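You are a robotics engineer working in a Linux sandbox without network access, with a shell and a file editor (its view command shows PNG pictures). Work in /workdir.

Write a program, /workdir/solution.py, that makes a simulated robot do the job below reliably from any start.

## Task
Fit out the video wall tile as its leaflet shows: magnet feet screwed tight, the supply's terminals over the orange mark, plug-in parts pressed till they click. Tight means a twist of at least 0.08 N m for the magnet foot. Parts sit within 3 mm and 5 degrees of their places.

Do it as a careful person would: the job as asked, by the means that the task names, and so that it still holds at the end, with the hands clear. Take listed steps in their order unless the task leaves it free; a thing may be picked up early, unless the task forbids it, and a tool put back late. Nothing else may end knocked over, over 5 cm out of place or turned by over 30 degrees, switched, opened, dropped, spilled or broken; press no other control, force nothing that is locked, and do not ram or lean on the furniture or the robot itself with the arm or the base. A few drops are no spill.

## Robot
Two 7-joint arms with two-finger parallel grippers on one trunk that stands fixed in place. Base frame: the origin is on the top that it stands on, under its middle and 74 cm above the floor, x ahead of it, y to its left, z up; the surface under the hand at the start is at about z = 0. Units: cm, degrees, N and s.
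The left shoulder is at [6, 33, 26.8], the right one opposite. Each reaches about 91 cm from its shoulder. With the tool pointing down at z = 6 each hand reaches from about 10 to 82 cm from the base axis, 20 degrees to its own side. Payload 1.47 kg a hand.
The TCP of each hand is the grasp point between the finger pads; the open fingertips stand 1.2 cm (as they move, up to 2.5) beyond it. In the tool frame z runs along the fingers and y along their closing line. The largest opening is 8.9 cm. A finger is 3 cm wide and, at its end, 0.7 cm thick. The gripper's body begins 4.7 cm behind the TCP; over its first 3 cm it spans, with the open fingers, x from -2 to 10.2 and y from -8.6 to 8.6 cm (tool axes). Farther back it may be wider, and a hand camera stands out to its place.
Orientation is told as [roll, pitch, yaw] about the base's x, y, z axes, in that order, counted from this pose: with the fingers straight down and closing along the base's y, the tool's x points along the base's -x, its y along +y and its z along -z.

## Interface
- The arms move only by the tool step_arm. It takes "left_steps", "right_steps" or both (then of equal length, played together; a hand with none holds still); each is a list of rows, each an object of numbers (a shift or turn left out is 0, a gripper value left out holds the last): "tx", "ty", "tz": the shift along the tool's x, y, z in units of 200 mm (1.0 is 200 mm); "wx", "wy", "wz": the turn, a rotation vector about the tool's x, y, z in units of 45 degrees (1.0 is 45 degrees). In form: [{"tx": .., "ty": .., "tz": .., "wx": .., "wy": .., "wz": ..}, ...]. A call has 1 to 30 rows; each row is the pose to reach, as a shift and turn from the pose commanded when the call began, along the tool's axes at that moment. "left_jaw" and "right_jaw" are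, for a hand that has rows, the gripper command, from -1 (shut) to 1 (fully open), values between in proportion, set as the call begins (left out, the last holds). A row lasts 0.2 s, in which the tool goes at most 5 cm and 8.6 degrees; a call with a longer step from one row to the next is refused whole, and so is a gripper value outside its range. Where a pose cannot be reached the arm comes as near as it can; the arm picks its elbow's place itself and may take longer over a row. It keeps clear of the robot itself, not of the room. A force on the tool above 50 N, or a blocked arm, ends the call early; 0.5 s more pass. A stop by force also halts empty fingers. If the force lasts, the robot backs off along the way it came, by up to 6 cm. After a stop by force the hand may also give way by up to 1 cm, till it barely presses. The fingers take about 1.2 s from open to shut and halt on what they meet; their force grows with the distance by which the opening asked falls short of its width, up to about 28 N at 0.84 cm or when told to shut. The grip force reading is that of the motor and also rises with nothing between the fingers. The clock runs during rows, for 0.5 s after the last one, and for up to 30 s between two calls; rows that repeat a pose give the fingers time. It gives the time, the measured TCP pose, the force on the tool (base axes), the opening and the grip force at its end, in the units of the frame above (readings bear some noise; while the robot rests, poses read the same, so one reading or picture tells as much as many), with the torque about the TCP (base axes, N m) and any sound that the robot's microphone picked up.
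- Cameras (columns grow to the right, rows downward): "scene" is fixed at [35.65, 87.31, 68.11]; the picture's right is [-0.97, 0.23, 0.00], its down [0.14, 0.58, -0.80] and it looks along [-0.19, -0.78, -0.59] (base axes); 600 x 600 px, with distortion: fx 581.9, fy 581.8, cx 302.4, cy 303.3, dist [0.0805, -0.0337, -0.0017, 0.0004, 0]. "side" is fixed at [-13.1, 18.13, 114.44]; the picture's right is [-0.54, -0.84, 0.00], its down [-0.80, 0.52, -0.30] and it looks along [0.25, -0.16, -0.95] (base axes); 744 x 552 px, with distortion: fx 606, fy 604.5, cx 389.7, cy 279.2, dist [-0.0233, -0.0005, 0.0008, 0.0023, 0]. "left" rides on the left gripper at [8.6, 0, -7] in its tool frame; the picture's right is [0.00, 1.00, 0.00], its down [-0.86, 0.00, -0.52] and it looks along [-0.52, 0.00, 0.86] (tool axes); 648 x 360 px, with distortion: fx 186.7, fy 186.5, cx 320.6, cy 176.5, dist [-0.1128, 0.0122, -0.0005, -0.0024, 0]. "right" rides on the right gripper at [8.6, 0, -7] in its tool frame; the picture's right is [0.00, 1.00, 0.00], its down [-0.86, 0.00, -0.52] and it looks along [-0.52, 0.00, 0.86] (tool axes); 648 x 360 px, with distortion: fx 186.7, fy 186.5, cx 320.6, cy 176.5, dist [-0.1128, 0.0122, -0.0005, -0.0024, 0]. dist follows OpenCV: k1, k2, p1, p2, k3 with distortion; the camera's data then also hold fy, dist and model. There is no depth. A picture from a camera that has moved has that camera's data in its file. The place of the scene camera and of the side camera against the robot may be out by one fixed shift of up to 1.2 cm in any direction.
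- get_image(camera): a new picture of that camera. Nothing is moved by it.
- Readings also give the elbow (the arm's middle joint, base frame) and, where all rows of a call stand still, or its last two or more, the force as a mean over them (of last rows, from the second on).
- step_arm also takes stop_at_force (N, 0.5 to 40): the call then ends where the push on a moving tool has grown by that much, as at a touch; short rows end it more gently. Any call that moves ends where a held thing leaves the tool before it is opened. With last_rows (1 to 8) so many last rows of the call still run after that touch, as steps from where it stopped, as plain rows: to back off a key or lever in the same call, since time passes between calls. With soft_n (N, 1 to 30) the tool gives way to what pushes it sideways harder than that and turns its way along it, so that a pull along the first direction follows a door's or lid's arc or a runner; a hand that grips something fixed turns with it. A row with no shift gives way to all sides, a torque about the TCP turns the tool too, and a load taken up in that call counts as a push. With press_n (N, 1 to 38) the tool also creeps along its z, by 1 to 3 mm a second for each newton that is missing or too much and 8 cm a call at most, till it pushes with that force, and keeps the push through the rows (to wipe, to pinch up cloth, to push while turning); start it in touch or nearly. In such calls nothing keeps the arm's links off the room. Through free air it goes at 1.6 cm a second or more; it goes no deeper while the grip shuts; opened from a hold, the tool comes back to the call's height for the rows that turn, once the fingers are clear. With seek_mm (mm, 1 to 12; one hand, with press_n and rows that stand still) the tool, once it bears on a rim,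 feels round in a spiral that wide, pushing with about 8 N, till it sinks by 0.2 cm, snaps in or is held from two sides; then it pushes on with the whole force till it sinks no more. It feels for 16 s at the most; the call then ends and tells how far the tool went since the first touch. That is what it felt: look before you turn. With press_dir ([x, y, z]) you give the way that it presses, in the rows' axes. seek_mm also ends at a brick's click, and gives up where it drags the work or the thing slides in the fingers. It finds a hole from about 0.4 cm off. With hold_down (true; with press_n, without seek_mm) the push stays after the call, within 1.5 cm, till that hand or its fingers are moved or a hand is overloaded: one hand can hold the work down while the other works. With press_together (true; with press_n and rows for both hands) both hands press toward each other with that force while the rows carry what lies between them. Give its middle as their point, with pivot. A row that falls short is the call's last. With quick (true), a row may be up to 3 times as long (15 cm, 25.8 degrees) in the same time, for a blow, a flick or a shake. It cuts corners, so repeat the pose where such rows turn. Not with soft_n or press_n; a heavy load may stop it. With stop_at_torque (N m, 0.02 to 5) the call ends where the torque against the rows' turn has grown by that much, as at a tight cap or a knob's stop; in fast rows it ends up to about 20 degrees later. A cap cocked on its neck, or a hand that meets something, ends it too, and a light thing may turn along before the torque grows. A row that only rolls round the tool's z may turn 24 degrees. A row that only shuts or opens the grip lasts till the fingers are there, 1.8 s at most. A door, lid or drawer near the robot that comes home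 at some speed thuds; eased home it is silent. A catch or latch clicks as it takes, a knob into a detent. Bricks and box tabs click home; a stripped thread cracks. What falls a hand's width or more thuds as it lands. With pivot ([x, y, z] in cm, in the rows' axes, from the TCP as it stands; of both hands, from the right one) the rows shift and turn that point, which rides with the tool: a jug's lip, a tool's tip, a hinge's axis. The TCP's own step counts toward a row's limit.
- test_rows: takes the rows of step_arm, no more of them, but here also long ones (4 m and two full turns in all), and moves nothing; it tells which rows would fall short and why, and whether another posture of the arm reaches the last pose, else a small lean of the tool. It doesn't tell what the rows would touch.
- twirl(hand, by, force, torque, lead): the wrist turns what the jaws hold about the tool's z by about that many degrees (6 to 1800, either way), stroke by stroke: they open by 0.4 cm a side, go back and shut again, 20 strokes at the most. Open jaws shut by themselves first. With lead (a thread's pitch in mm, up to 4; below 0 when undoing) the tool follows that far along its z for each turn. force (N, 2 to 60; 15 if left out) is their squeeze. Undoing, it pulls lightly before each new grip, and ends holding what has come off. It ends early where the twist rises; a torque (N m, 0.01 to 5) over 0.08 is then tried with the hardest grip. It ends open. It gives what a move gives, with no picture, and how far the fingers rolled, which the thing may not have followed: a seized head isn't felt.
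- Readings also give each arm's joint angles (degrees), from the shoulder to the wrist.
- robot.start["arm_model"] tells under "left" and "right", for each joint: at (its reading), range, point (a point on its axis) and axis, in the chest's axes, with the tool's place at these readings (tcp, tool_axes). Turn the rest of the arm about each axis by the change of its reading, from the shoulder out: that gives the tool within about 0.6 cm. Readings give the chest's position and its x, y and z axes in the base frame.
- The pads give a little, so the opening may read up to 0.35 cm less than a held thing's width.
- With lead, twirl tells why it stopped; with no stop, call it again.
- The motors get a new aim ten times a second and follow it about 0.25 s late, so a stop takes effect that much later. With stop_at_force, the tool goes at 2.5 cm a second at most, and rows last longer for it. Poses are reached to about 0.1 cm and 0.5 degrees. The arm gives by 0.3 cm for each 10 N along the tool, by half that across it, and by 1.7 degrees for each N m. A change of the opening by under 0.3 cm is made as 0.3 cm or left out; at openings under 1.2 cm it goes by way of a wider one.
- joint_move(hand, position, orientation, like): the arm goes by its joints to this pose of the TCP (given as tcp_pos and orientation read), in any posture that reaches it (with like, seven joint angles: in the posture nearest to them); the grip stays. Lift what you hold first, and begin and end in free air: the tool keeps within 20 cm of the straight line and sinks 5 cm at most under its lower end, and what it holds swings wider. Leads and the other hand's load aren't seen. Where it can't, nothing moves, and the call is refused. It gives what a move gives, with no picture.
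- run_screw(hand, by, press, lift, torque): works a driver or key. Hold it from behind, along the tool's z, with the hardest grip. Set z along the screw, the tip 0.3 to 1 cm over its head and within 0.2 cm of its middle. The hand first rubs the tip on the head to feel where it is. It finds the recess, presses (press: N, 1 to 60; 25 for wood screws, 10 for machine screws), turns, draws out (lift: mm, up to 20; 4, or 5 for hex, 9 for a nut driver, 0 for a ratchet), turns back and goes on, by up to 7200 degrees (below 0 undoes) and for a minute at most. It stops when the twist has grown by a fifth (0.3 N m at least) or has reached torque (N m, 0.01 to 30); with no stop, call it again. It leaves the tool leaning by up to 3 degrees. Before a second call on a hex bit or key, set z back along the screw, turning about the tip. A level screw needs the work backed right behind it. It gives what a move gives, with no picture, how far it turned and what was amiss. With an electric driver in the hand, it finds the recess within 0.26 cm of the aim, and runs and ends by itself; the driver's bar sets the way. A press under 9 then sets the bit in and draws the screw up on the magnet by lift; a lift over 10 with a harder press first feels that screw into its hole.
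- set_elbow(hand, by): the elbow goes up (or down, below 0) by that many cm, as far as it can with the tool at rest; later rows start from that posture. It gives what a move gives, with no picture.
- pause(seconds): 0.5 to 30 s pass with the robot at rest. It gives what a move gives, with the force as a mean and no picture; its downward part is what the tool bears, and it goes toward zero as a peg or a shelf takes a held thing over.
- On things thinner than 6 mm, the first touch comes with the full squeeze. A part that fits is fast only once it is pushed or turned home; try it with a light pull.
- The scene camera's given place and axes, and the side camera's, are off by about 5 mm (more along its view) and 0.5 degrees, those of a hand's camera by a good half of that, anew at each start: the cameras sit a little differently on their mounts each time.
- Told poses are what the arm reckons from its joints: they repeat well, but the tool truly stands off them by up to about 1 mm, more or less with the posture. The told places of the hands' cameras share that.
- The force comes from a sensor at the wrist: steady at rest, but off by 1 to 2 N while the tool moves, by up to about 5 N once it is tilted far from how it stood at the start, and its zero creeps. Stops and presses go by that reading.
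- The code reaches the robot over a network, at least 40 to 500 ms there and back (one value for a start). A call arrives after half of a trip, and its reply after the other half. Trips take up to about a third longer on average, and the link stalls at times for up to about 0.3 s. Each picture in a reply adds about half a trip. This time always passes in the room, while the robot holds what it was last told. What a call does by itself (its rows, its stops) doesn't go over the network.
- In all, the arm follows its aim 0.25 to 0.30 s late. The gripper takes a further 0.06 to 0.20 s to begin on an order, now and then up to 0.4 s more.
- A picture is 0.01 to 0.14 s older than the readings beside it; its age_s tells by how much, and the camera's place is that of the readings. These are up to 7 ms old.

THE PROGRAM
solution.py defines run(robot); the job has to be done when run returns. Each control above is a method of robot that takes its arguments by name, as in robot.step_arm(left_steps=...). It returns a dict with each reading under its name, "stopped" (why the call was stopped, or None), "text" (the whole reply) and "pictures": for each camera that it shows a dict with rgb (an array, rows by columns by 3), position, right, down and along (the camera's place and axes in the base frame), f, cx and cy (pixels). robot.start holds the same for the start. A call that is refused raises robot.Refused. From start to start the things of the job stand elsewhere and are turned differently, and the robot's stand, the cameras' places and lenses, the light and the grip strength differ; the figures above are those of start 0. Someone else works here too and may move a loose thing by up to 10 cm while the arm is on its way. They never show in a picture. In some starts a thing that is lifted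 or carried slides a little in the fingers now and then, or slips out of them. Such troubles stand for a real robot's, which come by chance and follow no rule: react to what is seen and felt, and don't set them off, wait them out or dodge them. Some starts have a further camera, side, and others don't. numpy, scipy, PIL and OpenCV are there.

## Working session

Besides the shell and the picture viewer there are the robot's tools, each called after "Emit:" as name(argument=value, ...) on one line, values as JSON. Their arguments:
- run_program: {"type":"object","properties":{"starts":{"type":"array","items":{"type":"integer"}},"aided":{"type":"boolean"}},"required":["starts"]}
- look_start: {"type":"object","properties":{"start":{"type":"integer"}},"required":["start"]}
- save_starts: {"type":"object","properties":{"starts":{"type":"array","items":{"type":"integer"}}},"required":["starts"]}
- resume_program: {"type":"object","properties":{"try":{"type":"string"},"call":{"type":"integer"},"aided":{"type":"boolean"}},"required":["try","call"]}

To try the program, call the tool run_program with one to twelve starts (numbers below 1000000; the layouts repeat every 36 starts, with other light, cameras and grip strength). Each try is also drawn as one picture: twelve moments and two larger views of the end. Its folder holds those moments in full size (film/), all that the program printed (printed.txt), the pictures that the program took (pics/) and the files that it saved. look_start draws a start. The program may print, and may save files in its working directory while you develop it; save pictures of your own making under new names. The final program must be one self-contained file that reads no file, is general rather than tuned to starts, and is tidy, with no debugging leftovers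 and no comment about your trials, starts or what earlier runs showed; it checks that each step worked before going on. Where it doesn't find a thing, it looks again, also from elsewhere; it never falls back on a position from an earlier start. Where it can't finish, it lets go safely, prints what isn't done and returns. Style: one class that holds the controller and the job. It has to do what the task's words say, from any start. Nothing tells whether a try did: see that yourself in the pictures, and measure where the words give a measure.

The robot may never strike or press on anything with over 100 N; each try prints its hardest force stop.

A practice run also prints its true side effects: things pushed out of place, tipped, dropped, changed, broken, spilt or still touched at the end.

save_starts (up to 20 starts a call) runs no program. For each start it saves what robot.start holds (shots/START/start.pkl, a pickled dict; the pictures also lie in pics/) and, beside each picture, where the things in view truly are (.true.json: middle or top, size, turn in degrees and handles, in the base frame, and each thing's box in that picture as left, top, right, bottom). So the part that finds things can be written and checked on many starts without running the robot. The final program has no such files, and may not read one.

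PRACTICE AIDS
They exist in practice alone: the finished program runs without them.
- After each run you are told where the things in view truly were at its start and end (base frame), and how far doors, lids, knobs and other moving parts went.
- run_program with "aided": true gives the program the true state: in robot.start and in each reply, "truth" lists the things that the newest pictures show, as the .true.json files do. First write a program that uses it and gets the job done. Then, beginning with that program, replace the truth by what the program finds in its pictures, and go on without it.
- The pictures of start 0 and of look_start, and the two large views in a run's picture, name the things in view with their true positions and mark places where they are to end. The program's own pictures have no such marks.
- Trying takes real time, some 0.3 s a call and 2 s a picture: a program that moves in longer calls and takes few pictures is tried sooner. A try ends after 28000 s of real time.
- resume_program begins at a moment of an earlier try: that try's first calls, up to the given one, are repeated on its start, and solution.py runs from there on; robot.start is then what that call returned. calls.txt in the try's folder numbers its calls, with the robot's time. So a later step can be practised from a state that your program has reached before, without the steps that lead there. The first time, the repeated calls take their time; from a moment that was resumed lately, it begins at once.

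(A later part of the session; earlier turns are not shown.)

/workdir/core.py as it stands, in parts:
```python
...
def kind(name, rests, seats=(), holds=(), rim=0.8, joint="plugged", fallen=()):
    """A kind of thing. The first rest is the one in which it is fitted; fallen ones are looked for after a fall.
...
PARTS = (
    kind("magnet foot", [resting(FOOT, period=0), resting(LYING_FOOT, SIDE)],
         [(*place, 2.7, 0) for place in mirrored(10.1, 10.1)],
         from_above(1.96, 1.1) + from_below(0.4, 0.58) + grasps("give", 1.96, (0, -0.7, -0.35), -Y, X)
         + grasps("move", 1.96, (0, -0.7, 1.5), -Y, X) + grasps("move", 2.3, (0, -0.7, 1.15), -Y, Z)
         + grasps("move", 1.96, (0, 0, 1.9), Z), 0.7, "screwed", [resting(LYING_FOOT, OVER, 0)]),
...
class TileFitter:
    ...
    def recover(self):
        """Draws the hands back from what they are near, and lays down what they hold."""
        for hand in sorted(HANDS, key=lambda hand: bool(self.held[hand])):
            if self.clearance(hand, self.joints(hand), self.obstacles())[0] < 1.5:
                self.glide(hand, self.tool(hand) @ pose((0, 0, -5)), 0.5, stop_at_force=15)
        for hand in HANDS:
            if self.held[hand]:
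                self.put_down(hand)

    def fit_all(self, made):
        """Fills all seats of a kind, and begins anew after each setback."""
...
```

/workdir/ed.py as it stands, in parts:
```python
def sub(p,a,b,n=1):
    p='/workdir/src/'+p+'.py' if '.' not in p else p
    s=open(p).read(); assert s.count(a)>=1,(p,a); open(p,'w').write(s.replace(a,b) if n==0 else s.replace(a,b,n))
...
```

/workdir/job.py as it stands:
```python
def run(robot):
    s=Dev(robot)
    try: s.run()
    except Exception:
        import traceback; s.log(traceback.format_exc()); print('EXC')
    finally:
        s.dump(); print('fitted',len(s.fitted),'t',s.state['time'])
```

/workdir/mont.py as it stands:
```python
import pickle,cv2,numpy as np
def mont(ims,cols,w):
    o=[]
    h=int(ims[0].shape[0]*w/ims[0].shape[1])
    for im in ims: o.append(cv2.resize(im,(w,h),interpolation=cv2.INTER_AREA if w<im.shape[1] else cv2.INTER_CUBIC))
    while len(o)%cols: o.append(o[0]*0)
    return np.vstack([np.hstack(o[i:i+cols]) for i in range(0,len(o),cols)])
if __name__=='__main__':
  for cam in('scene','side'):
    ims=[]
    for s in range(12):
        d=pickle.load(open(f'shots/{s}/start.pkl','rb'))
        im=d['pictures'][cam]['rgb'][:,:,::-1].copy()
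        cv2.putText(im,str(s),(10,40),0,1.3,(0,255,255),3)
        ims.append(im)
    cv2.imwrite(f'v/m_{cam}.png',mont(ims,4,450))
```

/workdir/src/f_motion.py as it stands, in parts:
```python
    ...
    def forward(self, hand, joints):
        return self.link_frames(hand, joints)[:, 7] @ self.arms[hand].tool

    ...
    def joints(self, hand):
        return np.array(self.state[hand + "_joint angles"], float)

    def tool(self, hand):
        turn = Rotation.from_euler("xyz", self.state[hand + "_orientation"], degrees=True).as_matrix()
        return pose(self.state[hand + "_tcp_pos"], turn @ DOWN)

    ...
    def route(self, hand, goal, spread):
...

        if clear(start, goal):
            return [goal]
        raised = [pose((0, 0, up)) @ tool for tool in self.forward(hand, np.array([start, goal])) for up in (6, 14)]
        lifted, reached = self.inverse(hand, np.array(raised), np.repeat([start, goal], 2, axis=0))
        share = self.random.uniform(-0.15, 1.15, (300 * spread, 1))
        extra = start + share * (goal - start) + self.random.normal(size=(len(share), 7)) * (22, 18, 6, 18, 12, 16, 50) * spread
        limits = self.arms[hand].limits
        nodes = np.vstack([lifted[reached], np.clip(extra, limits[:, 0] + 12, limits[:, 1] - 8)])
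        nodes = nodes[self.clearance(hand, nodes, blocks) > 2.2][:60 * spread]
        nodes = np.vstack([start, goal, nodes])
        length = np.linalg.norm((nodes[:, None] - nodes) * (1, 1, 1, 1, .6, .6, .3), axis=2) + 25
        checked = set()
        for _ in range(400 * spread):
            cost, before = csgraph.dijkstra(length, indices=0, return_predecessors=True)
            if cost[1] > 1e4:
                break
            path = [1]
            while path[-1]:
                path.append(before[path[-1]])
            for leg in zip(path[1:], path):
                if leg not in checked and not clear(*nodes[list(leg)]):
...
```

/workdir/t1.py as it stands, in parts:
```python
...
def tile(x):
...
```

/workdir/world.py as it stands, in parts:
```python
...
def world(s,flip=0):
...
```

```bash
cd /workdir && cat dev.py job.py build.py ed.py lg.sh; echo ------; cat t18.py; echo -----; cat world.py; echo ----; cat fake.py
```

```text
import pickle,io,time as _time
REG=[o for k in PARTS+HOLDERS for o in [k,k.body,*k.rests,*k.fallen,*[r.body for r in k.rests+k.fallen],*k.seats,*k.grasps]]
IDS={id(o):i+1 for i,o in enumerate(REG)}
np.set_printoptions(precision=2,suppress=True,linewidth=170)
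class Dev(TileFitter):
    def __init__(s,robot):
        s.pics=[]; super().__init__(robot)
    def snap(s,cam,tag=''):
        r=s.robot.get_image(camera=cam); p=r['pictures'][cam]
        s.pics.append(dict(p,tag=tag,cam=cam,truth=r.get('truth'),rd={k:v for k,v in s.state.items() if k not in('pictures','truth')}))
        return p
    tag=''
    def log(s,*w):
        with open('log.txt','a') as f: print(f"[{s.state['time']:.0f}]",*w,file=f)
    def note(s,*w):
        s.log(*[np.round(x,2) if isinstance(x,(float,np.floating,tuple)) else x for x in w])
    def take_picture(s,h):
        import sys
        f=sys._getframe(2); tag=f.f_code.co_name
        if tag=='look_at': tag=f.f_back.f_code.co_name
        s.call('pause',seconds=.5); p=s.snap(h,tag)
        s.pics[-1].update(mount=s.cameras[h].mount,gain=s.cameras[h].gain,tile=s.tile,leaflet=s.leaflet,held={a:(b.kind.name,b.in_hand) for a,b in s.held.items() if b},fitted=[(t.kind.name,t.place) for t in s.fitted],holders=[(t.kind.name,t.place) for t in s.holders])
        s.log('pic',len(s.pics)-1,tag,h[0])
        for a,b in s.held.items():
            T=[t for t in s.pics[-1]['truth'] or [] if b and t['name']==b.kind.name]
            if T:
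                E=s.tool(a)@b.in_hand; c=carry(E,b.body.middle); t=min(T,key=lambda t:np.linalg.norm(t['centre']-c))
                s.note('TRUE',a,(t['centre']-c)@s.tool(a)[:3,:3],'tilt',t['tilt'],np.degrees(np.arccos(min(1,E[2,2]))))
        return p['rgb']
    verbose=False
    def call(s,name,**a):
        try: r=super().call(name,**a)
        except Setback:
            s.log('  LOST in',name,[s.tool(h)[:3,3] for h in HANDS],s.state['stopped'],s.state.get('heard')); raise
        extra={k:v for k,v in r.items() if not k.startswith(('left_','right_','chest','stop')) and 'joints allow' not in k and 'head pan' not in k and k not in('time','text','pictures','truth')}
        if r['stopped'] and 'as was asked' not in r['stopped'] and name!='twirl' or s.verbose or set(extra)-{'fingers rolled','strokes'} and extra.get('heard')!='snap':
            h=a.get('hand') or ('left' if 'left_steps' in a else 'right')
            s.log('  >',name,h[0],*[f'{k}={v}' for k,v in a.items() if not k.endswith('steps') and k not in('hand','like','position','orientation')],'tcp',s.tool(h)[:3,3],'F',s.force(h),'mean',r.get(h+'_mean force'),'M',np.array(r[h+'_moment']),'w',s.width(h),'|',(r['stopped'] or '').split('; the commanded')[0].replace('the force on the tool ',''),extra or '')
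        return r
    states=[]
    def keep(s,tag):
        f=io.BytesIO(); P=pickle.Pickler(f); P.persistent_id=lambda o:IDS.get(id(o))
        for t in s.loose+s.fitted+s.holders+[b for b in s.held.values() if b]: t.view=None
        P.dump({k:getattr(s,k) for k in('tile','leaflet','holders','loose','fitted','held','upset','failed','setbacks')}|{'cameras':{h:Record(**{**vars(c),'frames':[c.frames[0][:1,:1]]*8 if c.frames else [],'table':[]}) for h,c in s.cameras.items()}})
        s.states.append((s.state['time'],tag,f.getvalue()))
    def restore(s,run):
        L=pickle.load(open(f'/workdir/runs/{run}/states.pkl','rb')); t,tag,b=min(L,key=lambda e:abs(e[0]-s.state['time']))
        U=pickle.Unpickler(io.BytesIO(b)); U.persistent_load=lambda i:REG[i-1]; C=s.cameras; vars(s).update(U.load()); [setattr(s.cameras[h],'optics',C[h].optics) for h in HANDS]; s.log('restored',t,tag)
    def advance(s,made):
        s.keep('advance'); s.log('--',made.name); return super().advance(made)
    def install(s,h,seat):
        s.held[h].seat=seat; s.keep('install'); return super().install(h,seat)
    def dump(s):
        pickle.dump(s.states,open('states.pkl','wb')); s.dump_pics()
    def dump_pics(s): pickle.dump(s.pics,open('pics.pkl','wb'))
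    def goto(s,h,T,margin=0):
        q,ok=s.postures(h,T)
        c=s.clearance(h,q,s.obstacles())[0]
        if not ok[0] or c<margin: raise RuntimeError(('skip',h,T[:3,3],ok,c,q))
        r=s.travel(h,q[0],T)
        if not r: raise RuntimeError(('travel failed',h,T[:3,3]))
        return r
def down(x,y,z,yaw=0,pitch=0): return pose((x,y,z),rot('z',yaw)@rot('y',pitch)@DOWN)
def run(robot):
    s=Dev(robot)
    try: s.run()
    except Exception:
        import traceback; s.log(traceback.format_exc()); print('EXC')
    finally:
        s.dump(); print('fitted',len(s.fitted),'t',s.state['time'])
import sys,glob
src=''.join(open(f).read() for f in sorted(glob.glob('/workdir/src/*.py')))
open('/workdir/core.py','w').write(src)
if len(sys.argv)>1: src+='\n'+open('/workdir/dev.py').read()+'\n'+open(sys.argv[1]).read()
open('/workdir/solution.py','w').write(src)
compile(src,'solution.py','exec')
def sub(p,a,b,n=1):
    p='/workdir/src/'+p+'.py' if '.' not in p else p
    s=open(p).read(); assert s.count(a)>=1,(p,a); open(p,'w').write(s.replace(a,b) if n==0 else s.replace(a,b,n))
def cut(p,a,b,new):
    p='/workdir/src/'+p+'.py' if '.' not in p else p
    s=open(p).read(); i=s.index(a); j=s.index(b,i) if b else len(s); open(p,'w').write(s[:i]+new+s[j:])
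#!/bin/bash
# lg.sh run start [from-time] [to-time]
grep -v "^\[[0-9]*\] pic" runs/$1_start$2/log.txt | awk -v a=${3:-0} -v b=${4:-99999} '{t=substr($1,2)+0; if(!/^\[/ || (t>=a&&t<=b))print}' | sed 's/  */ /g; s/\[ /\[/g; s/ \]/\]/g; s/the twist at the wrist rose to the torque asked for/tight/; s/magnet foot/foot/' | cut -c1-170
------
"""kinematic rehearsal of the whole job on true layouts"""
from vt import *
from world import *
import world as W
from multiprocessing import Pool
class Reh(TileFitter):
    def log(s,*w): 
        if 'fitted' not in w[-1]: s.out.append(' '.join(map(str,w)))
    def note(s,*w):
        if w[0]=='no travel': s.out.append(f'NT {w[1][0]} {s.joints(w[1]).round().astype(int)}>{w[3].round().astype(int)}')
    def see(s,h): return s.viewpoint(h,s.joints(h),s.joints(OTHER[h]))
    def set_jaws(s,h,o): s.robot.st[h+'_width']=o; s.state=s.robot.st
    def can_glide(s,*a): return True
    def glide(s,h,T,*a,**k): s.state=s.robot.setq(h,s.inverse(h,T,[s.joints(h)])[0][0]); return True
    def call(s,name,**a):
        if any(s.held.values()): s.zs.append(a['position'][2])
        s.state=getattr(s.robot,name)(**a); return s.state
    def survey(s,spots,sought=None):
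        if sought: raise Setback('lost')
        n=sum(bool(s.look_at(carry(s.tile,(*p,0)),30)) for p in spots)
        if n<len(spots): s.out.append(f'survey {n}')
    def examine(s,t):
        a=s.look_at(middle(t),19) or s.look_at(middle(t),28)
        if not a: t.like-=.3; raise Setback('no view')
        b=s.look_at(middle(t),17,[a.hand],[a]) or s.look_at(middle(t),20,unlike=[a])
        if not b or np.degrees(np.arccos(unit(a.camera[:3,3]-middle(t))@unit(b.camera[:3,3]-middle(t))))<15: s.out.append(f'poor views {t.kind.name}')
        return t
    def take(s,p,w):
        s.set_jaws(w.hand,p.kind and w.opening); s.reach(w,p.place); s.set_jaws(w.hand,w.grasp.width); s.n+=1
        if w.cost>6: s.out.append(f'{p.kind.name} take {w.cost:.1f}')
        s.held[w.hand]=p; p.in_hand=inv(w.pose); p.width=w.grasp.width; s.loose=[x for x in s.loose if x is not p]
    def let_go(s,h,o): s.held[h]=None; s.set_jaws(h,o); s.glide(h,s.tool(h)@HOVER)
    def put_down(s,h,first=()):
        p=s.held[h]; super().put_down(h,first); p.place=pose((0,0,.5))@p.place; p.tilted=False
    def hand_over(s,g,fit):
        p,t=s.held[g],OTHER[g]; s.set_jaws(t,fit.grasp.width+1.5)
        for o in s.meeting(g,fit):
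            if s.go(g,o.giving,o.give) and s.travel(t,o.taking,o.give@o.take@STAND_OFF[0]): break
        else: raise Setback('no meet')
        s.glide(t,o.give@o.take); s.set_jaws(t,fit.grasp.width); s.held[t]=Record(**{**vars(p),'rest':p.kind.rests[0],'body':p.kind.body,'in_hand':inv(o.take)@p.in_hand,'width':fit.grasp.width}); s.held[g]=None; s.glide(g,s.tool(g)@pose((0,0,-9)))
    def install(s,h,seat):
        p,w=s.held[h],s.ways_down(h,s.tile@seat)
        if not w: raise Setback('cannot be fitted as held')
        if w[0].cost>4.5: s.out.append(f'{p.kind.name} fit {w[0].cost:.1f}')
        s.reach(w[0],s.tile@seat); s.held[h]=None; p.place,p.seat=s.tile@seat,seat; s.fitted.append(p)
    def find_tile(s): pass
def one(a):
    n,flip=a; k=world(n,flip); k.__class__=Reh; k.out=[]; k.zs=[]; k.n=0; t0=time.time(); N=len(k.loose)
    for kd in PARTS: 
        m=sum(p.kind is kd for p in k.loose)
        if m<len(kd.seats): k.fitted+=[Record(body=kd.body,place=k.tile@st,seat=st) for st in kd.seats[m:]]
    k.run()
    from collections import Counter
    return f"{n}/{flip} {time.time()-t0:.0f}s picks {k.n}/{N} hops {k.robot.n} z {np.percentile(k.zs,[50,90,100]).round().astype(int)} "+'; '.join(f'{a}'+(f' x{c}' if c>1 else '') for a,c in Counter(k.out).items() if a!='the tile is fitted out')
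if __name__=='__main__':
    with Pool(2) as P:
        for r in P.imap(one,eval(sys.argv[1])): print(r,flush=True)
-----
"""truth layouts as things, for offline planning tests"""
from core import *
from lay import layout,tile_xy
from fake import Fake
K={k.name:k for k in PARTS+HOLDERS}
def thing(t,flip=0):
    k=K[t['name']]; rest=k.rests[int(t['tilt']>45)]
    return k,rest
def world(s,flip=0):
    k=TileFitter(Fake(s)); c=tile_xy(s) if s!=29 else (36.5,-49); k.tile=flat(*c,0,0); k.leaflet=k.tile@pose((16.2,0,0))
    L=layout(s); hs={'lock holder':flat(c[0]+7,c[1]+27,0,0),'magnet holder':flat(c[0]-8,c[1]+27,0,0)}
    if s==23: hs['magnet holder']=flat(c[0]-5.6,c[1]+25.4,0,0)
    if s==29: hs['magnet holder']=flat(c[0]-11.2,c[1]+25.6,0,0); hs['lock holder']=flat(c[0]+4.8,c[1]+25.9,0,0)
    if s==9: hs['magnet holder']=flat(c[0]-6.8,c[1]+26.6,0,0)
    for t in L:
        if t['name']=='lock holder': hs[t['name']]=flat(*t['centre'][:2],0,t['yaw']+90)
        elif t['name']=='tile leaflet': k.leaflet=flat(*t['centre'][:2],0,t['yaw']+90)@pose((-9.7,0,0))
        elif t['name'] in K and t['name']!='magnet holder':
            kd,rest=thing(t); yaw=YAW(t)
            k.loose.append(Record(kind=kd,rest=rest,body=rest.body,place=flat(*t['centre'][:2],max(t['foot_top_z'][0],0),yaw+180*flip)@rest.pose,like=1,t=t,tilted=False))
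    k.holders=[Record(kind=K[n],body=K[n].body,place=p) for n,p in hs.items()]
    return k
def YAW(t): return t['yaw']+(90 if t['name'] in('side lock','locating pin') else 0)
----
"""kinematic stand-in for the robot, to test planning offline"""
import pickle,copy,numpy as np
from core import *
class Fake:
    class Refused(Exception): pass
    def __init__(s,n):
        s.start=pickle.load(open(f'/workdir/shots/{n}/start.pkl','rb')); s.st=dict(s.start); s.k=TileFitter(s); s.n=0
    def setq(s,h,q):
        T=s.k.forward(h,q)[0]; s.st=dict(s.st); s.st[h+'_joint angles']=list(q); s.st[h+'_tcp_pos']=list(T[:3,3]); s.st[h+'_orientation']=list(Rotation.from_matrix(T[:3,:3]@DOWN).as_euler('xyz',degrees=True)); s.st['stopped']=None; s.st['time']+=2; return s.st
    def joint_move(s,hand,position,orientation,like): s.n+=1; return s.setq(hand,np.array(like))
    def pause(s,seconds): return s.st
    def get_image(s,camera): return dict(pictures=s.start['pictures'])
```

```bash
cd /workdir && export OMP_NUM_THREADS=1 OPENBLAS_NUM_THREADS=1 && sed -i "s/if 'fitted' not in w\[-1\]/if 'fitted' not in str(w[-1])/" t18.py && python3 build.py job.py && cat > t19.py <<'E'
from t18 import *
class R2(Reh):
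    def travel(s,h,q,goal=None):
        a=s.joints(h); n=len(s.zs); T=s.tool(h); r=super().travel(h,q,goal)
        if len(s.zs)>n and max(s.zs[n:])>24: print(h[0],[b.kind.name for b in s.held.values() if b],bool(s.held[h]),T[:3,3].round(),a.round(),'>',s.tool(h)[:3,3].round(),q.round(),np.round(s.zs[n:]))
        return r
k=world(int(sys.argv[1]),0); k.__class__=R2; k.out=[]; k.zs=[]; k.n=0
for kd in PARTS: 
    m=sum(p.kind is kd for p in k.loose)
    if m<len(kd.seats): k.fitted+=[Record(body=kd.body,place=k.tile@st,seat=st) for st in kd.seats[m:]]
k.run(); print(k.out)
E
python3 t19.py 0 | sed 's/  */ /g; s/\. / /g; s/\.\]/]/g' | cut -c1-260
```

```text
r ['magnet foot'] False [ 23 -62 39] [-60 -25 0 115 0 90 0] > [-35 -42 39] [-167 -10 0 102 0 89 0] [39 39]
r ['hub board'] True [ 60 -37 9] [ -4 24 0 110 0 46 -132] > [33 -4 11] [ 47 -3 0 142 0 41 -43] [14 19 24 21 18 14 11]
r ['side lock'] False [ 23 -62 39] [-60 -25 0 115 0 90 0] > [44 15 14] [ 53 29 0 134 4 -43 -92] [29 20 14]
l ['side lock'] False [49 28 18] [ -2 12 -2 110 22 81 38] > [23 62 39] [-60 -25 -0 115 -0 90 0] [24 39]
l ['side lock'] False [23 62 39] [-60 -25 -0 115 -0 90 0] > [-35 42 39] [-167 -10 -0 102 -0 89 0] [39 39]
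l ['side lock'] False [-35 42 39] [-167 -10 -0 102 -0 89 0] > [30 30 17] [-11 -23 -0 149 19 79 -59] [27 17]
r ['side lock'] False [24 17 15] [ 86 22 2 143 45 -50 -12] > [ 23 -62 39] [-60 -25 0 115 0 90 0] [23 34 39]
l ['locating pin'] False [-35 42 39] [-167 -10 -0 102 -0 89 0] > [29 24 14] [ -2 10 -0 132 24 94 -73] [25 19 14]
r ['locating pin'] False [19 13 18] [ 76 -5 5 137 -42 35 -97] > [ 23 -62 39] [-60 -25 0 115 0 90 0] [29 39]
r ['locating pin'] False [-35 -42 39] [-167 -10 0 102 0 89 0] > [30 20 14] [ 79 28 0 135 37 -46 78] [39 41 44 48 41 28 14]
l ['locating pin'] False [42 29 18] [ -3 -1 -3 126 21 78 35] > [23 62 39] [-60 -25 -0 115 -0 90 0] [24 39]
r ['carrying handle'] False [ 23 -62 39] [-60 -25 0 115 0 90 0] > [-35 -42 39] [-167 -10 0 102 0 89 0] [39 39]
r ['carrying handle'] False [-35 -42 39] [-167 -10 0 102 0 89 0] > [25 9 20] [ 71 -14 1 147 -72 30 12] [34 30 26 20]
l ['carrying handle'] False [38 16 21] [ 13 8 -3 116 27 94 32] > [23 62 39] [-60 -25 -0 115 -0 90 0] [39]
['survey 7', 'NT r [-167 -10 0 102 0 89 0]>[ -4 18 0 120 22 99 107]']
```

```bash
cd /workdir && export OMP_NUM_THREADS=1 OPENBLAS_NUM_THREADS=1 && python3 - <<'E'
from ed import *
sub('f_motion','nodes = np.vstack([lifted[reached], np.clip(','nodes = np.vstack([lifted[reached], self.homes[hand], np.clip(')
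sub('f_motion',"""        checked = set()
""","""        if self.held[hand]:
            length += 6 * np.maximum(self.forward(hand, nodes)[:, 2, 3] - 15, 0)
        checked = set()
""")
sub('t18.py',"if any(s.held.values()): s.zs","if s.held[a['hand']]: s.zs")
E
python3 build.py job.py && (nohup python3 t18.py "[(s,s%2) for s in range(36)]" > reh.txt 2>&1 &) ; sleep 1
```

```text
(no output)
```

Emit:
run_program(starts=[0,3], aided=true)

```text
start 0: the program ran to its end; ended at 1706 s after 682 calls; force stops 0; side effects: none; picture: runs/023_start0/film.png
truly, at the start (base frame, cm): power supply middle [3.6, -16.5, 1.5], turned 55.0 degrees; hub cover middle [27.8, -31.1, 1.5], turned -95.0 degrees; magnet foot middle [54.5, 21.3, 1.2], turned -119.0 degrees; magnet foot middle [8.3, 16.2, 1.2], turned -174.0 degrees; magnet foot middle [29.8, 23.0, 1.2], turned -123.0 degrees; magnet foot middle [13.2, 16.2, 1.2], turned -156.0 degrees; locating pin middle [17.2, 34.8, 0.7], turned 54.0 degrees; locating pin middle [10.6, 24.3, 0.7], turned -157.0 degrees; side lock middle [46.0, 33.7, 0.8], turned -79.0 degrees; side lock middle [13.2, 1.1, 0.8], turned -3.0 degrees; power inlet middle [39.2, -37.2, 1.4], turned -96.0 degrees; power outlet middle [40.0, -26.7, 1.4], turned 93.0 degrees; carrying handle middle [34.1, 34.1, 0.7], turned -15.0 degrees; hub board middle [60.3, -36.9, 0.9], turned -52.0 degrees; receiving card middle [38.5, -48.6, 0.8], turned 37.0 degrees; tile leaflet middle [57.1, -3.9, 13.3], turned -90.0 degrees
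truly, at the end (base frame, cm): power supply middle [26.3, -3.5, 4.4], turned -90.0 degrees; hub cover middle [32.8, -4.0, 3.9], turned -90.0 degrees; magnet foot middle [41.5, -14.2, 3.9], turned -45.0 degrees; magnet foot middle [41.6, 6.0, 3.9], turned 76.0 degrees; magnet foot middle [21.3, -14.1, 3.9], turned 100.0 degrees; magnet foot middle [21.4, 6.1, 3.9], turned -64.0 degrees; locating pin middle [17.2, 34.8, 0.7], turned 54.0 degrees; side lock middle [46.0, 33.7, 0.8], turned -79.0 degrees; side lock middle [13.2, 1.1, 0.8], turned -3.0 degrees; power inlet middle [39.2, -37.2, 1.4], turned -96.0 degrees; power outlet middle [40.0, -26.7, 1.4], turned 93.0 degrees; carrying handle middle [34.1, 34.1, 0.7], turned -15.0 degrees; hub board middle [32.8, -4.0, 3.4], turned -90.0 degrees; receiving card middle [32.8, -4.0, 4.0], turned -90.0 degrees; narrow led module middle [23.9, 60.0, 6.4], turned -90.0 degrees; narrow led module middle [29.3, 60.0, 6.4], turned -90.0 degrees
fitted 7 t 1706.0

start 3: the program ran to its end; ended at 2496 s after 1392 calls; force stops 1, the hardest at 50 N; side effects: none; picture: runs/023_start3/film.png
truly, at the start (base frame, cm): power supply middle [20.3, -49.0, 1.5], turned -14.0 degrees; hub cover middle [38.3, -42.5, 1.5], turned 99.0 degrees; magnet foot middle [11.1, 20.0, 1.2], turned 120.0 degrees; magnet foot middle [8.8, -12.2, 1.2], turned 58.0 degrees; magnet foot middle [15.9, -28.1, 1.2], turned -113.0 degrees; magnet foot middle [20.0, -23.2, 1.2], turned 114.0 degrees; locating pin middle [18.8, 4.8, 0.7], turned -115.0 degrees; locating pin middle [42.5, 23.4, 0.7], turned -115.0 degrees; side lock middle [59.6, 9.0, 0.8], turned -88.0 degrees; side lock middle [11.8, -1.6, 0.8],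 turned -103.0 degrees; power inlet middle [52.3, -47.0, 1.4], turned -56.0 degrees; power outlet middle [22.3, -59.3, 1.4], turned 112.0 degrees; carrying handle middle [15.9, -14.4, 0.7], turned -96.0 degrees; hub board middle [64.7, -50.7, 0.9], turned -5.0 degrees; receiving card middle [50.5, -61.0, 0.8], turned 32.0 degrees; tile leaflet middle [62.4, -19.0, 13.3], turned -90.0 degrees
truly, at the end (base frame, cm): power supply middle [31.2, -19.1, 3.9], turned -90.0 degrees; hub cover middle [37.9, -19.0, 3.9], turned 90.0 degrees; magnet foot middle [26.3, -8.9, 3.9], turned 69.0 degrees; magnet foot middle [46.5, -8.9, 3.9], turned -13.0 degrees; magnet foot middle [46.6, -29.1, 3.9], turned 61.0 degrees; magnet foot middle [26.4, -29.1, 3.9], turned 92.0 degrees; locating pin middle [47.1, -24.3, 4.1], turned -32.0 degrees; locating pin middle [47.0, -13.8, 4.1], turned -170.0 degrees; side lock middle [36.5, -29.2, 3.7], turned 90.0 degrees; side lock middle [36.4, -8.8, 3.7], turned -90.0 degrees; power inlet middle [26.3, -14.4, 4.0], turned 78.0 degrees; power outlet middle [26.3, -23.6, 4.0], turned -47.0 degrees; carrying handle middle [43.5, -19.0, 4.7], turned -90.0 degrees; hub board middle [37.9, -19.0, 3.4], turned 90.0 degrees; receiving card middle [37.9, -19.0, 4.1], turned 90.0 degrees; narrow led module middle [28.9, 45.0, 6.4], turned -90.0 degrees
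fitted 15 t 2496.4
```

```bash
cd /workdir; ./lg.sh 023 0 | awk '/power supply/{f=1} f' | head -70; echo; cat reh.txt
```

```text
[1214] -- power supply
[1222] measured 0 [3.6 -16.67 1.45] [1.61 1.59 1.41] 0.0
[1230] take left fit 4.4 5.9 [0.08 0.02] 0.74 0.64
[1250] TRUE left [0.09 0.02 -0.03] tilt 0 0.14
[1250] in hand [-0.07 -0.02] 1.37 0.56 0.57
[1256] rim 0.08
[1266] probe [0. 0.] [0.02 -0.] 0.15 0.57
[1267] at [-0.07 0.25 0.36]
[1278] top -0.23
[1291] push [-1.4 1.2 46.7] 0.16
[1295] seated [0.28 0.37] 0.77 0.77
[1295] power supply: it is not fast in its seat
[1295] -- power supply
[1299] power supply: it is not where it was thought to be
[1299] -- power supply
[1350] power supply: none was known, so the table was searched again
[1350] -- power supply
[1388] measured 0 [24.79 -5.1 5.76] [0.56 0.51 0.5] TILTED 37.53
[1398] measured 0 [25.13 -5.03 5.57] [0.5 0.49 0.48] TILTED 33.15
[1398] power supply: what was found is something else
[1398] -- power supply
[1398] power supply: no camera gets a view of it
[1398] -- power supply
[1419] measured 2 [4.85 -27.57 2.2] [0.55 0.53 0.47] 90.0
[1419] measured 2 [4.85 -27.57 2.2] [0.55 0.53 0.47] 90.0
[1419] power supply: what was found is something else
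[1419] -- power supply
[1438] measured 1 [37.51 10.27 1.78] [0.41 0.41 0.4] 180.0
[1447] measured 2 [37.67 9.9 2.2] [0.37 0.37 0.37] 90.0
[1447] power supply: what was found is something else
[1447] -- power supply
[1464] measured 2 [39.59 8.88 5.93] [0.56 0.52 0.51] TILTED 92.9
[1475] measured 3 [39.57 9.14 4.93] [0.54 0.54 0.49] 90.0
[1475] power supply: what was found is something else
[1475] -- power supply
[1495] power supply: it is not where it was thought to be
[1495] -- power supply
[1506] measured 2 [41.32 31.4 2.2] [0.69 0.66 0.63] 90.0
[1516] measured 2 [41.46 31.39 2.2] [0.56 0.55 0.51] 90.0
[1516] power supply: what was found is something else
[1516] -- power supply
[1534] measured 0 [26.12 -4.87 4.03] [1.21 1.19 1.03] 0.0
[1546] measured 0 [26.13 -4.86 4.02] [1.24 1.04 1.02] 0.0
[1561] take right fit 4.4 4.76 [0.18 0.03] 0.73 2.25
[1573] TRUE right [0.98 -0.03 0.13] tilt 0 0.22
[1573] in hand [0.02 -0.02] -0.92 0.52 0.54
[1578] rim 0.22
[1589] probe [0. 0.] [0.01 0.] 0.06 0.62
[1591] at [-0.09 -0.1 0.36]
[1601] top 0.3
[1613] push [-1.7 -3.8 46.6] 0.61
[1616] seated [0.35 0.35] 0.55 0.72
[1616] power supply: it is not fast in its seat
[1616] -- power supply
[1626] measured 0 [24.99 -4.31 3.44] [0.51 0.51 0.49] TILTED 18.75
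[1636] measured 0 [25. -4.2 6.48] [0.53 0.47 0.47] TILTED 20.15
[1636] power supply: what was found is something else
[1636] -- power supply
[1654] measured 0 [26.16 -3.46 4.39] [1.31 1.27 1.27] TILTED 5.82
[1663] measured 0 [26.35 -3.82 4.08] [1.04 1.01 0.95] TILTED 16.06
[1690] take left move 4.4 4.76 [0.26 0.27] 0.57 3.45
[1696] width 4.65
[1699] power supply: the fingers did not get hold of it
[1699] gave up on the power supply
[1706] not fitted: power supply (1), power inlet (1), power outlet (1), side lock (2), locating pin (2), carrying handle (1)

0/0 28s picks 20/15 hops 256 z [12 15 19] survey 7; NT r [-167  -10    0  102    0   89    0]>[ -4  18   0 120  22  99 107]
1/1 20s picks 15/15 hops 240 z [13 17 22] survey 7; locating pin: no way to take it to its seat x13; gave up on the locating pin
2/0 15s picks 19/15 hops 234 z [13 16 19] 
3/1 21s picks 20/15 hops 279 z [13 21 32] 
4/0 38s picks 15/15 hops 235 z [12 16 21] NT r [  95   29    0   99  -11   76 -110]>[-60 -25   0 115   0  90   0]; magnet foot: there is no free way for the arm; NT l [-167  -10    0  102    0   89    0]>[ -4  18   0 120  22  99 107]
5/1 26s picks 17/15 hops 222 z [12 15 20] 
6/0 15s picks 17/15 hops 211 z [13 17 23] 
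7/1 11s picks 16/15 hops 195 z [12 15 17] 
8/0 17s picks 17/15 hops 209 z [12 16 20] magnet foot take 6.9
9/1 18s picks 18/15 hops 254 z [12 19 33] power supply fit 4.9
10/0 15s picks 20/15 hops 256 z [13 18 24] 
11/1 17s picks 19/15 hops 230 z [12 16 21] 
12/0 20s picks 18/15 hops 238 z [12 14 16] magnet foot: no way to take it to its seat; poor views power inlet; NT l [-167  -10    0  102    0   89    0]>[  8   7   0 136  32  90 111]; NT r [-60 -25   0 115   0  90   0]>[  8   7   0 136  32  90 111]
13/1 14s picks 17/15 hops 222 z [13 16 21] 
14/0 11s picks 17/15 hops 210 z [12 17 26] 
15/1 23s picks 18/15 hops 251 z [13 22 37] power supply take 6.2
16/0 23s picks 18/15 hops 234 z [12 14 20] 
17/1 16s picks 16/15 hops 218 z [13 15 18] NT r [-167  -10    0  102    0   89    0]>[  0  10   0 121  21  90 113]
18/0 25s picks 19/15 hops 232 z [13 15 26] NT l [-167  -10    0  102    0   89    0]>[ -9   4   0 128  15  91 -74]
19/1 13s picks 16/15 hops 208 z [13 18 32] 
20/0 17s picks 19/15 hops 253 z [13 15 19] survey 7
21/1 12s picks 15/15 hops 194 z [12 15 16] locating pin: no way to take it to its seat x13; gave up on the locating pin
22/0 15s picks 17/15 hops 221 z [13 18 27] 
23/1 13s picks 18/15 hops 233 z [12 16 24] 
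24/0 27s picks 17/15 hops 248 z [12 15 18] NT r [-167  -10    0  102    0   89    0]>[ -9   4   0 128  15  91 -74] x2; NT r [-167  -10    0  102    0   89    0]>[  9   9   0 115  26  93 121]
25/1 17s picks 18/15 hops 240 z [13 19 21] 
26/0 11s picks 16/15 hops 192 z [12 15 22] 
27/1 17s picks 17/15 hops 246 z [13 16 21] 
28/0 22s picks 19/15 hops 272 z [14 16 22] survey 7
29/1 14s picks 18/15 hops 223 z [13 19 23] 
30/0 15s picks 18/15 hops 231 z [12 21 28] 
31/1 16s picks 16/15 hops 206 z [12 15 20] NT l [-60 -25   0 115   0  90   0]>[ 11   1   0 130  28  86 119]
32/0 13s picks 17/15 hops 241 z [13 15 20] 
33/1 17s picks 18/15 hops 236 z [12 15 25] NT r [-167  -10    0  102    0   89    0]>[  9   9   0 115  26  93 121]
34/0 21s picks 16/15 hops 222 z [13 16 24] 
35/1 16s picks 17/15 hops 220 z [13 16 20] 
```

```bash
cd /workdir && ./lg.sh 023 3 | grep -v "TRUE\|in hand\|measured\| at \[" | cut -c1-130 | head -170
```

```text
[48] -- foot
[78] take right fit 1.96 3.46 [0.04 0.] 0.83 0.16
[99] rim 0.08
[104] probe [0. 0.] [-0.04 -0.] 0.28 0.28
[259] turned 2132.0 tight 
[263] seated [0.03 0.] 0.67 0.43
[263] foot fitted
[263] -- foot
[297] take left fit 1.96 3.46 [0.02 0.] 0.83 0.0
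[318] rim 0.04
[323] probe [0. 0.] [-0.05 -0.01] 0.28 0.28
[470] turned 2134.0 tight 
[473] seated [0.09 0.01] 0.77 0.53
[473] foot fitted
[473] -- foot
[491] take left fit 1.96 3.46 [0.03 0.] 0.79 0.0
[514] rim -0.09
[518] probe [0. 0.] [-0.01 -0.05] 0.24 0.24
[673] turned 2145.0 tight 
[677] seated [0.08 0.] 0.76 0.49
[677] foot fitted
[677] -- foot
[697] foot: the arm cannot come down there
[699] > step_arm l stop_at_force=15 tcp [16.26 -27.03 12.64] F [0.6 0.3 0.1] mean None M [-0.03 0.09 -0.04] w 3.53 | {'left hand o
[699] -- foot
[721] foot: the arm cannot come down there
[721] -- foot
[721] foot: no camera gets a view of it
[721] -- foot
[730] foot: it is not where it was thought to be
[730] -- foot
[730] foot: no camera gets a view of it
[730] -- foot
[741] foot: it is not where it was thought to be
[741] -- foot
[755] foot: what was found is something else
[755] -- foot
[783] take left move 1.96 3.46 [0.03 0.] 0.71 3.01
[787] > step_arm l stop_at_force=5 tcp [15.96 -27.96 5.62] F [0.5 0.5 0.8] mean None M [-0.03 0.04 -0.04] w 3.5 | {'left hand out 
[788] foot: the fingers did not get hold of it
[788] -- foot
[804] foot: what was found is something else
[804] -- foot
[828] foot: the arm cannot come down there
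[828] -- foot
[851] take left move 1.96 3.46 [0.05 0.] 0.71 3.21
[875] -- foot
[902] take right fit 1.96 3.46 [0.02 0.] 0.83 0.0
[922] rim 0.02
[926] probe [0. 0.] [-0.01 0.04] 0.24 0.24
[1083] turned 2149.0 tight 
[1086] seated [0.1 0.] 0.68 0.45
[1086] foot fitted
[1086] -- hub board
[1101] take right move 3.48 4.98 [0.04 0.02] 0.77 1.51
[1138] -- hub board
[1157] take right fit 4.6 6.1 [0.13 0.26] 0.78 0.0
[1178] rim -0.06
[1185] probe [0. 0.] [0.07 0.06] 0.26 0.39
[1190] push [-4.4 -2.7 30.1] snap 0.11
[1195] seated [0.06 0.32] 0.71 0.85
[1195] hub board fitted
[1195] -- receiving card
[1211] take right fit 3.0 4.5 [0.07 0.03] 0.76 0.0
[1217] width 0.0
[1220] receiving card: the fingers did not get hold of it
[1220] -- receiving card
[1236] take right fit 3.0 4.5 [0.06 0.09] 0.75 0.0
[1260] rim -0.04
[1268] probe [0. 0.] [-0. 0.1] -0.11 0.16
[1271] push [-1.7 -0.7 14.5] snap 0.19
[1276] seated [0.07 0.23] 0.63 0.74
[1276] receiving card fitted
[1276] -- hub cover
[1288] take right fit 5.8 7.3 [0.07 0.1] 0.91 0.39
[1310] rim -0.02
[1315] probe [0. 0.] [-0.03 -0.03] 0.65 0.65
[1324] seated [0.03 0.17] 0.74 0.9
[1324] hub cover fitted
[1324] -- power supply
[1340] take right fit 4.4 5.9 [0.06 0.28] 0.87 2.02
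[1369] rim -0.04
[1378] probe [0. 0.] [0.09 0.17] 0.29 1.02
[1391] top -0.11
[1401] push [-2.6 -3.3 47.9] 0.27
[1405] seated [0.1 0.21] 0.83 0.79
[1405] power supply fitted
[1405] -- power inlet
[1424] take right fit 2.6 4.1 [0.09 0.] 0.84 0.0
[1445] rim -0.06
[1455] probe [0. 0.] [0.2 0.01] 0.18 0.68
[1460] push [-3.7 -4.1 31.1] snap 0.13
[1464] seated [0.13 0.01] 0.76 0.51
[1464] power inlet fitted
[1464] -- power outlet
[1482] take right move 2.6 4.1 [0.04 0.] 0.9 0.55
[1504] -- power outlet
[1528] take right move 2.6 4.1 [0.01 0.] 0.68 1.32
[1550] -- power outlet
[1576] take left fit 2.6 4.1 [0.09 0.] 0.84 0.0
[1604] rim 0.05
[1610] probe [0. 0.] [-0. 0.05] 0.66 0.66
[1617] push [-1.4 2.6 22.8] snap 0.15
[1622] seated [0.03 0.02] 0.77 0.68
[1622] power outlet fitted
[1622] -- side lock
[1657] take right move 2.08 3.58 [0.16 0.15] 0.88 2.71
[1682] -- side lock
[1695] take right give 5.3 6.8 [0.1 0.11] 0.81 0.0
[1723] meet [0.14 1.61] 0.92 [0.1 0.07 0.07] 2.29 [46. -0.35 10.71]
[1747] rim -0.0
[1757] probe [0. 0.] [-0.12 -0.07] 0.1 0.68
[1760] push [-0.5 0.6 16.2] snap 0.16
[1765] seated [0. 0.54] 0.95 0.91
[1765] side lock fitted
[1765] -- side lock
[1782] take left move 5.3 6.8 [0.08 0.33] 0.85 1.9
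[1815] -- side lock
[1834] take left give 5.3 6.8 [0.16 1.15] 0.86 1.07
[1863] meet [0.61 0.16] 0.8 [-0.48 0.38 -0.03] 3.0 [29.92 0.22 11.31]
[1889] rim -0.46
[1897] probe [0. 0.] [0.1 0.03] -0.01 0.02
[1906] probe [-0.04 -0.] [-0.17 -0.03] 0.14 0.43
[1914] push [-2.8 -0.5 39.3] 0.51
[1924] top 0.64
[1930] push [-3.9 -1.2 28.2] snap 0.88
[1933] seated [0.09 0.12] 0.94 0.89
[1933] side lock fitted
[1933] -- locating pin
[1951] take right give 0.54 2.04 [0.06 0.17] 0.92 0.31
[1974] meet [0.33 3.29] 0.72 [-0.27 -0.19 0.06] 2.29 [46. -1.79 10.33]
[1996] rim 0.19
[2004] probe [0. 0.] [0.01 -0.06] 0.08 0.22
[2009] push [-0.6 -0.1 14.9] snap 0.1
[2014] seated [0.11 0.] 0.42 0.54
[2014] locating pin fitted
[2014] -- locating pin
[2038] take right give 0.54 2.04 [0.13 0.47] 0.92 0.15
[2061] meet [0.19 2.22] 0.9 [-0.07 0.12 -0.13] 2.99 [22.39 15.07 10.39]
[2091] rim 0.14
[2102] probe [0. 0.] [0.04 0.04] 0.04 0.2
[2110] push [0.6 1.2 21.4] -0.03
[2121] top 0.13
[2137] > step_arm l tcp [47.11 -24.12 8.24] F [-0.5 2.1 2.2] mean None M [-0.12 0.16 0.03] w 0.0 | stopped in row 1 (left hand): t
[2137] push [-1.5 2.7 37.3] 0.48
[2140] seated [0.22 0.] 0.21 0.5
[2140] locating pin: it is not fast in its seat
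[2140] -- locating pin
[2176] take right move 1.24 2.74 [0.13 0.] 0.48 1.5
[2203] -- locating pin
[2220] take right give 0.54 2.04 [0.02 0.29] 0.95 0.3
[2248] meet [0.07 1.07] 0.84 [0.02 0.03 -0.06] 2.35 [36.22 -1.03 9.88]
[2277] rim -0.02
[2287] probe [0. 0.] [0.02 0.09] 0.01 0.18
[2303] push [-0.3 0.2 37.4] 0.01
[2314] top 0.3
[2324] > step_arm l tcp [47.18 -24.43 7.94] F [0.6 2.1 0.8] mean None M [-0.09 0.13 0.02] w 0.0 | stopped in row 1 (left hand): pa
[2324] push [-1.8 1.2 25.2] snap 0.36
[2328] seated [0.1 0.] 0.28 0.51
[2328] locating pin fitted
[2328] -- carrying handle
[2366] take left move 1.24 2.74 [0. 0.03] 0.82 4.19
[2384] -- carrying handle
[2414] take right give 1.24 2.74 [0.12 1.1] 0.85 0.03
[2439] meet [0.32 1.38] 0.83 [0.29 -0.12 0.04] 2.83 [25.64 11.83 11.21]
[2469] rim -0.24
[2479] probe [0. 0.] [0.2 0.05] 0.19 0.68
[2484] push [-1.1 1.2 24.] snap 0.14
[2490] seated [0.06 0.28] 0.97 0.91
[2490] carrying handle fitted
```

```bash
cd /workdir && grep -n "  >" runs/023_start3/log.txt | cut -c1-420; ./lg.sh 023 3 1195 1240 | grep -v pic;  ./lg.sh 023 3 2061 2180; grep "pic" runs/023_start0/log.txt | awk '{t=substr($1,2)+0; if(t>1214&&t<1300)print}'; cat vt.py
```

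```text
64:[699]   > step_arm l stop_at_force=15 tcp [ 16.26 -27.03  12.64] F [0.6 0.3 0.1] mean None M [-0.03  0.09 -0.04] w 3.53 |  {'left hand out of reach, approached as far as the arm can': 'row 7 (row 7: the arm would meet the other arm; short by 0.5 cm and 0.0 degrees)'}
93:[787]   > step_arm l stop_at_force=5 tcp [ 15.96 -27.96   5.62] F [0.5 0.5 0.8] mean None M [-0.03  0.04 -0.04] w 3.5 |  {'left hand out of reach, approached as far as the arm can': "row 9 (row 9: the arm would meet the robot's body; short by 0.3 cm and 0.0 degrees)"}
350:[2137]   > step_arm l tcp [ 47.11 -24.12   8.24] F [-0.5  2.1  2.2] mean None M [-0.12  0.16  0.03] w 0.0 | stopped in row 1 (left hand): the arm was blocked 
382:[2324]   > step_arm l tcp [ 47.18 -24.43   7.94] F [0.6 2.1 0.8] mean None M [-0.09  0.13  0.02] w 0.0 | stopped in row 1 (left hand): passed its limit at 50 N (the readings are from after the stop) {'heard': 'snap'}
[1195] seated [0.06 0.32] 0.71 0.85
[1195] hub board fitted
[1195] -- receiving card
[1203] measured 0 [50.58 -60.97 0.77] [1.4 1.09 0.93] 0.0
[1211] take right fit 3.0 4.5 [0.07 0.03] 0.76 0.0
[1217] width 0.0
[1220] receiving card: the fingers did not get hold of it
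[1220] -- receiving card
[1230] measured 0 [55.63 -60.38 0.76] [1.65 1.64 0.62] 0.0
[1236] take right fit 3.0 4.5 [0.06 0.09] 0.75 0.0
[2061] TRUE right [0.16 0.03 -0.02] tilt 60 59.8
[2061] meet [0.19 2.22] 0.9 [-0.07 0.12 -0.13] 2.99 [22.39 15.07 10.39]
[2086] TRUE left [-0.07 -0.03 0.11] tilt 1 0.1
[2086] in hand [-0.08 -0.] -4.59 0.32 0.53
[2091] rim 0.14
[2102] probe [0. 0.] [0.04 0.04] 0.04 0.2
[2110] push [0.6 1.2 21.4] -0.03
[2111] at [0.11 0.06 -0.18]
[2121] top 0.13
[2137] > step_arm l tcp [47.11 -24.12 8.24] F [-0.5 2.1 2.2] mean None M [-0.12 0.16 0.03] w 0.0 | stopped in row 1 (left hand): the arm was blocked 
[2137] push [-1.5 2.7 37.3] 0.48
[2140] seated [0.22 0.] 0.21 0.5
[2140] locating pin: it is not fast in its seat
[2140] -- locating pin
[2151] measured 0 [47.24 -24.23 4.63] [1.31 1.23 1.2] 0.0
[2158] measured 0 [47.37 -24.4 4.16] [1.2 1.17 1.17] TILTED 17.36
[2176] take right move 1.24 2.74 [0.13 0.] 0.48 1.5
[1218] pic 53 examine l
[1222] pic 54 examine l
[1230] pic 55 take l
[1250] pic 56 sight l
[1295] pic 57 install l
[1299] pic 58 examine l
"""dev helpers for vision tests"""
import pickle,sys,glob,time,os
os.system('cd /workdir && python3 -c "import glob;open(\'core.py\',\'w\').write(\'\'.join(open(f).read() for f in sorted(glob.glob(\'src/*.py\'))))"')
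from core import *
import core
from mont import mont
np.set_printoptions(precision=2,suppress=True,linewidth=170)
NOM=pose((8.65,0,-7.1),axes((0,1,0),(-.5175,0,.8557)))
def toolof(rd,h): return pose(rd[h+'_tcp_pos'],Rotation.from_euler('xyz',rd[h+'_orientation'],degrees=True).as_matrix()@DOWN)
def mkview(p,mount=NOM,gain=1.,rd=None,h=None):
    rd=rd or p['rd']; h=h or p['cam']; T=toolof(rd,h)
    rgb=cv2.GaussianBlur(np.float32(p['rgb']),(0,0),.5)*np.float32(gain)
    return Record(rgb=p['rgb'],tones=tone(rgb),camera=T@mount,tool=T,hand=h,width=rd[h+'_width'],focal=np.array([p['f'],p['fy']]),centre=np.array([p['cx'],p['cy']]),lens=p['dist'],size=np.array([648,360]),screens=[(gripper_shape(rd[h+'_width']),T)],balls=np.zeros((0,4)))
def overlay(view,body,place,n=400,reach=2,half=None,edges=True,at=None):
    uv=project(view,carry(place,body.corners)); c=(uv.min(0)+uv.max(0))/2 if at is None else np.array(at); half=half or (uv.max(0)-uv.min(0)).max()/2+6
    k=n/(2*half); M=np.array([[-k,0,n/2+k*c[0]],[0,-k,n/2+k*c[1]]])
    im=cv2.warpAffine(view.rgb[:,:,::-1],M,(n,n),flags=cv2.INTER_CUBIC); im=((im/255)**.75*290).clip(0,255).astype(np.uint8)
    e=find_edges(view,body,place,reach) if edges else None
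    if e:
        px=project(view,carry(place,e.points)); q=px+e.across*e.offset[:,None]
        for a,b,t in zip(px@M[:,:2].T+M[:,2],q@M[:,:2].T+M[:,2],e.trust):
            cv2.circle(im,tuple(np.int32(a*16)),20,(255,0,255),-1,cv2.LINE_AA,4)
            if t>.3: cv2.line(im,tuple(np.int32(a*16)),tuple(np.int32(b*16)),(0,255,0),1,cv2.LINE_AA,4)
    return im
def load(r): return pickle.load(open(glob.glob(f'/workdir/runs/{r}*/pics.pkl')[0],'rb'))
def label(im,t): cv2.putText(im,str(t),(3,14),0,.45,(0,255,255),1,cv2.LINE_AA); return im
def vec(T): return np.r_[T[:3,3],Rotation.from_matrix(T[:3,:3]).as_rotvec(degrees=True)]
from scipy.optimize import least_squares
from scipy.spatial import cKDTree
def bundle(build,x0,sig,obs,reaches=(3,2,1.5,1.5),names=None):
    """build(x)->dict of bodies ; obs(x)->list of (bodykey, place, view). Gauss-Newton on x with prior sig"""
    x=np.array(x0,float); sig=np.array(sig,float)
    for reach in reaches:
        B=build(x); O=obs(x); E=[]
        for k,T,v in O:
            e=find_edges(v,B[k],T,reach)
            if e:
                key=np.c_[B[k].points,B[k].owners]; e.idx=cKDTree(key).query(np.c_[e.points,e.owners])[1]
            E.append(e)
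        def res(x,B2=None):
            B2=B2 or build(x)
            if any(len(B2[k].points)!=len(B[k].points) for k in B): return None
            return np.concatenate([(project(v,carry(T,B2[k].points[e.idx]))*e.across).sum(1)-e.goal for (k,T,v),e in zip(obs(x),E) if e])
        r=res(x); J=[]
        for i in range(len(x)):
            for h in(1e-3,-1e-3):
                d=np.zeros(len(x));d[i]=h; r2=res(x+d)
                if r2 is not None: J.append((r2-r)/h); break
            else: J.append(0*r)
        J=np.array(J).T; w0=np.concatenate([e.trust*e.length for e in E if e])
        for sp in(.6*reach,.4*reach,.3*reach,.3*reach,.3*reach):
            W=J.T*w0/(1+(r/sp)**2); d=-np.linalg.solve(W@J+np.diag(1/sig**2),W@r+(x-x0)/sig**2); x=x+d; r=r+J@d
    print('median res',np.median(abs(r[w0>0])).round(3),'support',np.average(abs(r)<1,weights=w0).round(2))
    return x
def revw(v,mount): return Record(**{**vars(v),'camera':v.tool@mount})
def tw(x): return twist(np.r_[x[:3],np.radians(x[3:6])])
def replay(run,start):
    """a fitter with the run's calibration, and views of all its pictures"""
    from fake import Fake
    d=glob.glob(f'/workdir/runs/{run}_start{start}')[0]; P=pickle.load(open(d+'/pics.pkl','rb')); c=pickle.load(open(d+'/cal.pkl','rb'))
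    k=TileFitter(Fake(start%36)); k.tile=c[0]; k.leaflet=c[0]@pose((15.9,0,0))
    for h in HANDS: k.cameras[h].mount,k.cameras[h].gain=c[1][h]
    V=[]
    for p in P:
        k.state=p['rd']; h=p['cam']; v=k.viewpoint(h,k.joints(h),k.joints(OTHER[h]),k.tool(h))
        v.rgb=np.clip(p['rgb']*k.cameras[h].gain,0,255).astype(np.uint8); v.tones=k.develop(h,cv2.GaussianBlur(np.float32(p['rgb']),(0,0),.5)); v.tag=p['tag']; v.truth=p['truth']; v.rd=p['rd']; V.append(v)
    return k,V
def zoom(v,X,half,n=300):
    X=np.array(X,float); d=unit(X-v.camera[:3,3]); ex=unit(np.cross(d,(0,1,0.01))*-1); ey=np.cross(d,ex)
    a=(np.arange(n)+.5)/n*2*half-half; A,B=np.meshgrid(a,a)
    uv=np.float32(project(v,X+A[...,None]*ex+B[...,None]*ey))
    return cv2.remap(v.rgb,uv[...,0],uv[...,1],cv2.INTER_CUBIC)[:,:,::-1].copy()
def bestviews(V,X,n=2):
    X=np.array(X,float); W=[v for v in V if visible(v,X[None])[0]]
    return sorted(W,key=lambda v:np.linalg.norm(v.camera[:3,3]-X))[:n]
K={k.name:k for k in PARTS+HOLDERS}
def views(run,start):
    """a fitter and views of all pictures of a full run, each with the calibration of its time"""
    from fake import Fake
    P=pickle.load(open(glob.glob(f'/workdir/runs/{run}_start{start}')[0]+'/pics.pkl','rb')); k=TileFitter(Fake(start%36)); V=[]
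    for p in P:
        k.state=p['rd']; h=p['cam']
        if 'mount' in p: k.cameras[h].mount,k.cameras[h].gain,k.tile,k.leaflet=p['mount'],p['gain'],p['tile'],p['leaflet']
        v=k.viewpoint(h,k.joints(h),k.joints(OTHER[h]),k.tool(h)); v.focal=np.array([p['f'],p['fy']]); v.centre=np.array([p['cx'],p['cy']]); v.lens=p['dist']
        v.rgb=np.clip(p['rgb']*k.cameras[h].gain,0,255).astype(np.uint8); v.tones=k.develop(h,cv2.GaussianBlur(np.float32(p['rgb']),(0,0),.5)); v.tag=p['tag']; v.truth=p['truth']; v.rd=p['rd']; v.p=p
        th=lambda L:[Record(kind=K[n],body=K[n].body,place=T) for n,T in L]
        v.fitted,v.holders=th(p.get('fitted',[])),th(p.get('holders',[])); V.append(v)
    return k,V
def save(ims,cols,w=None): cv2.imwrite('/workdir/v/a.png',mont(ims,cols,w or ims[0].shape[1]))
```

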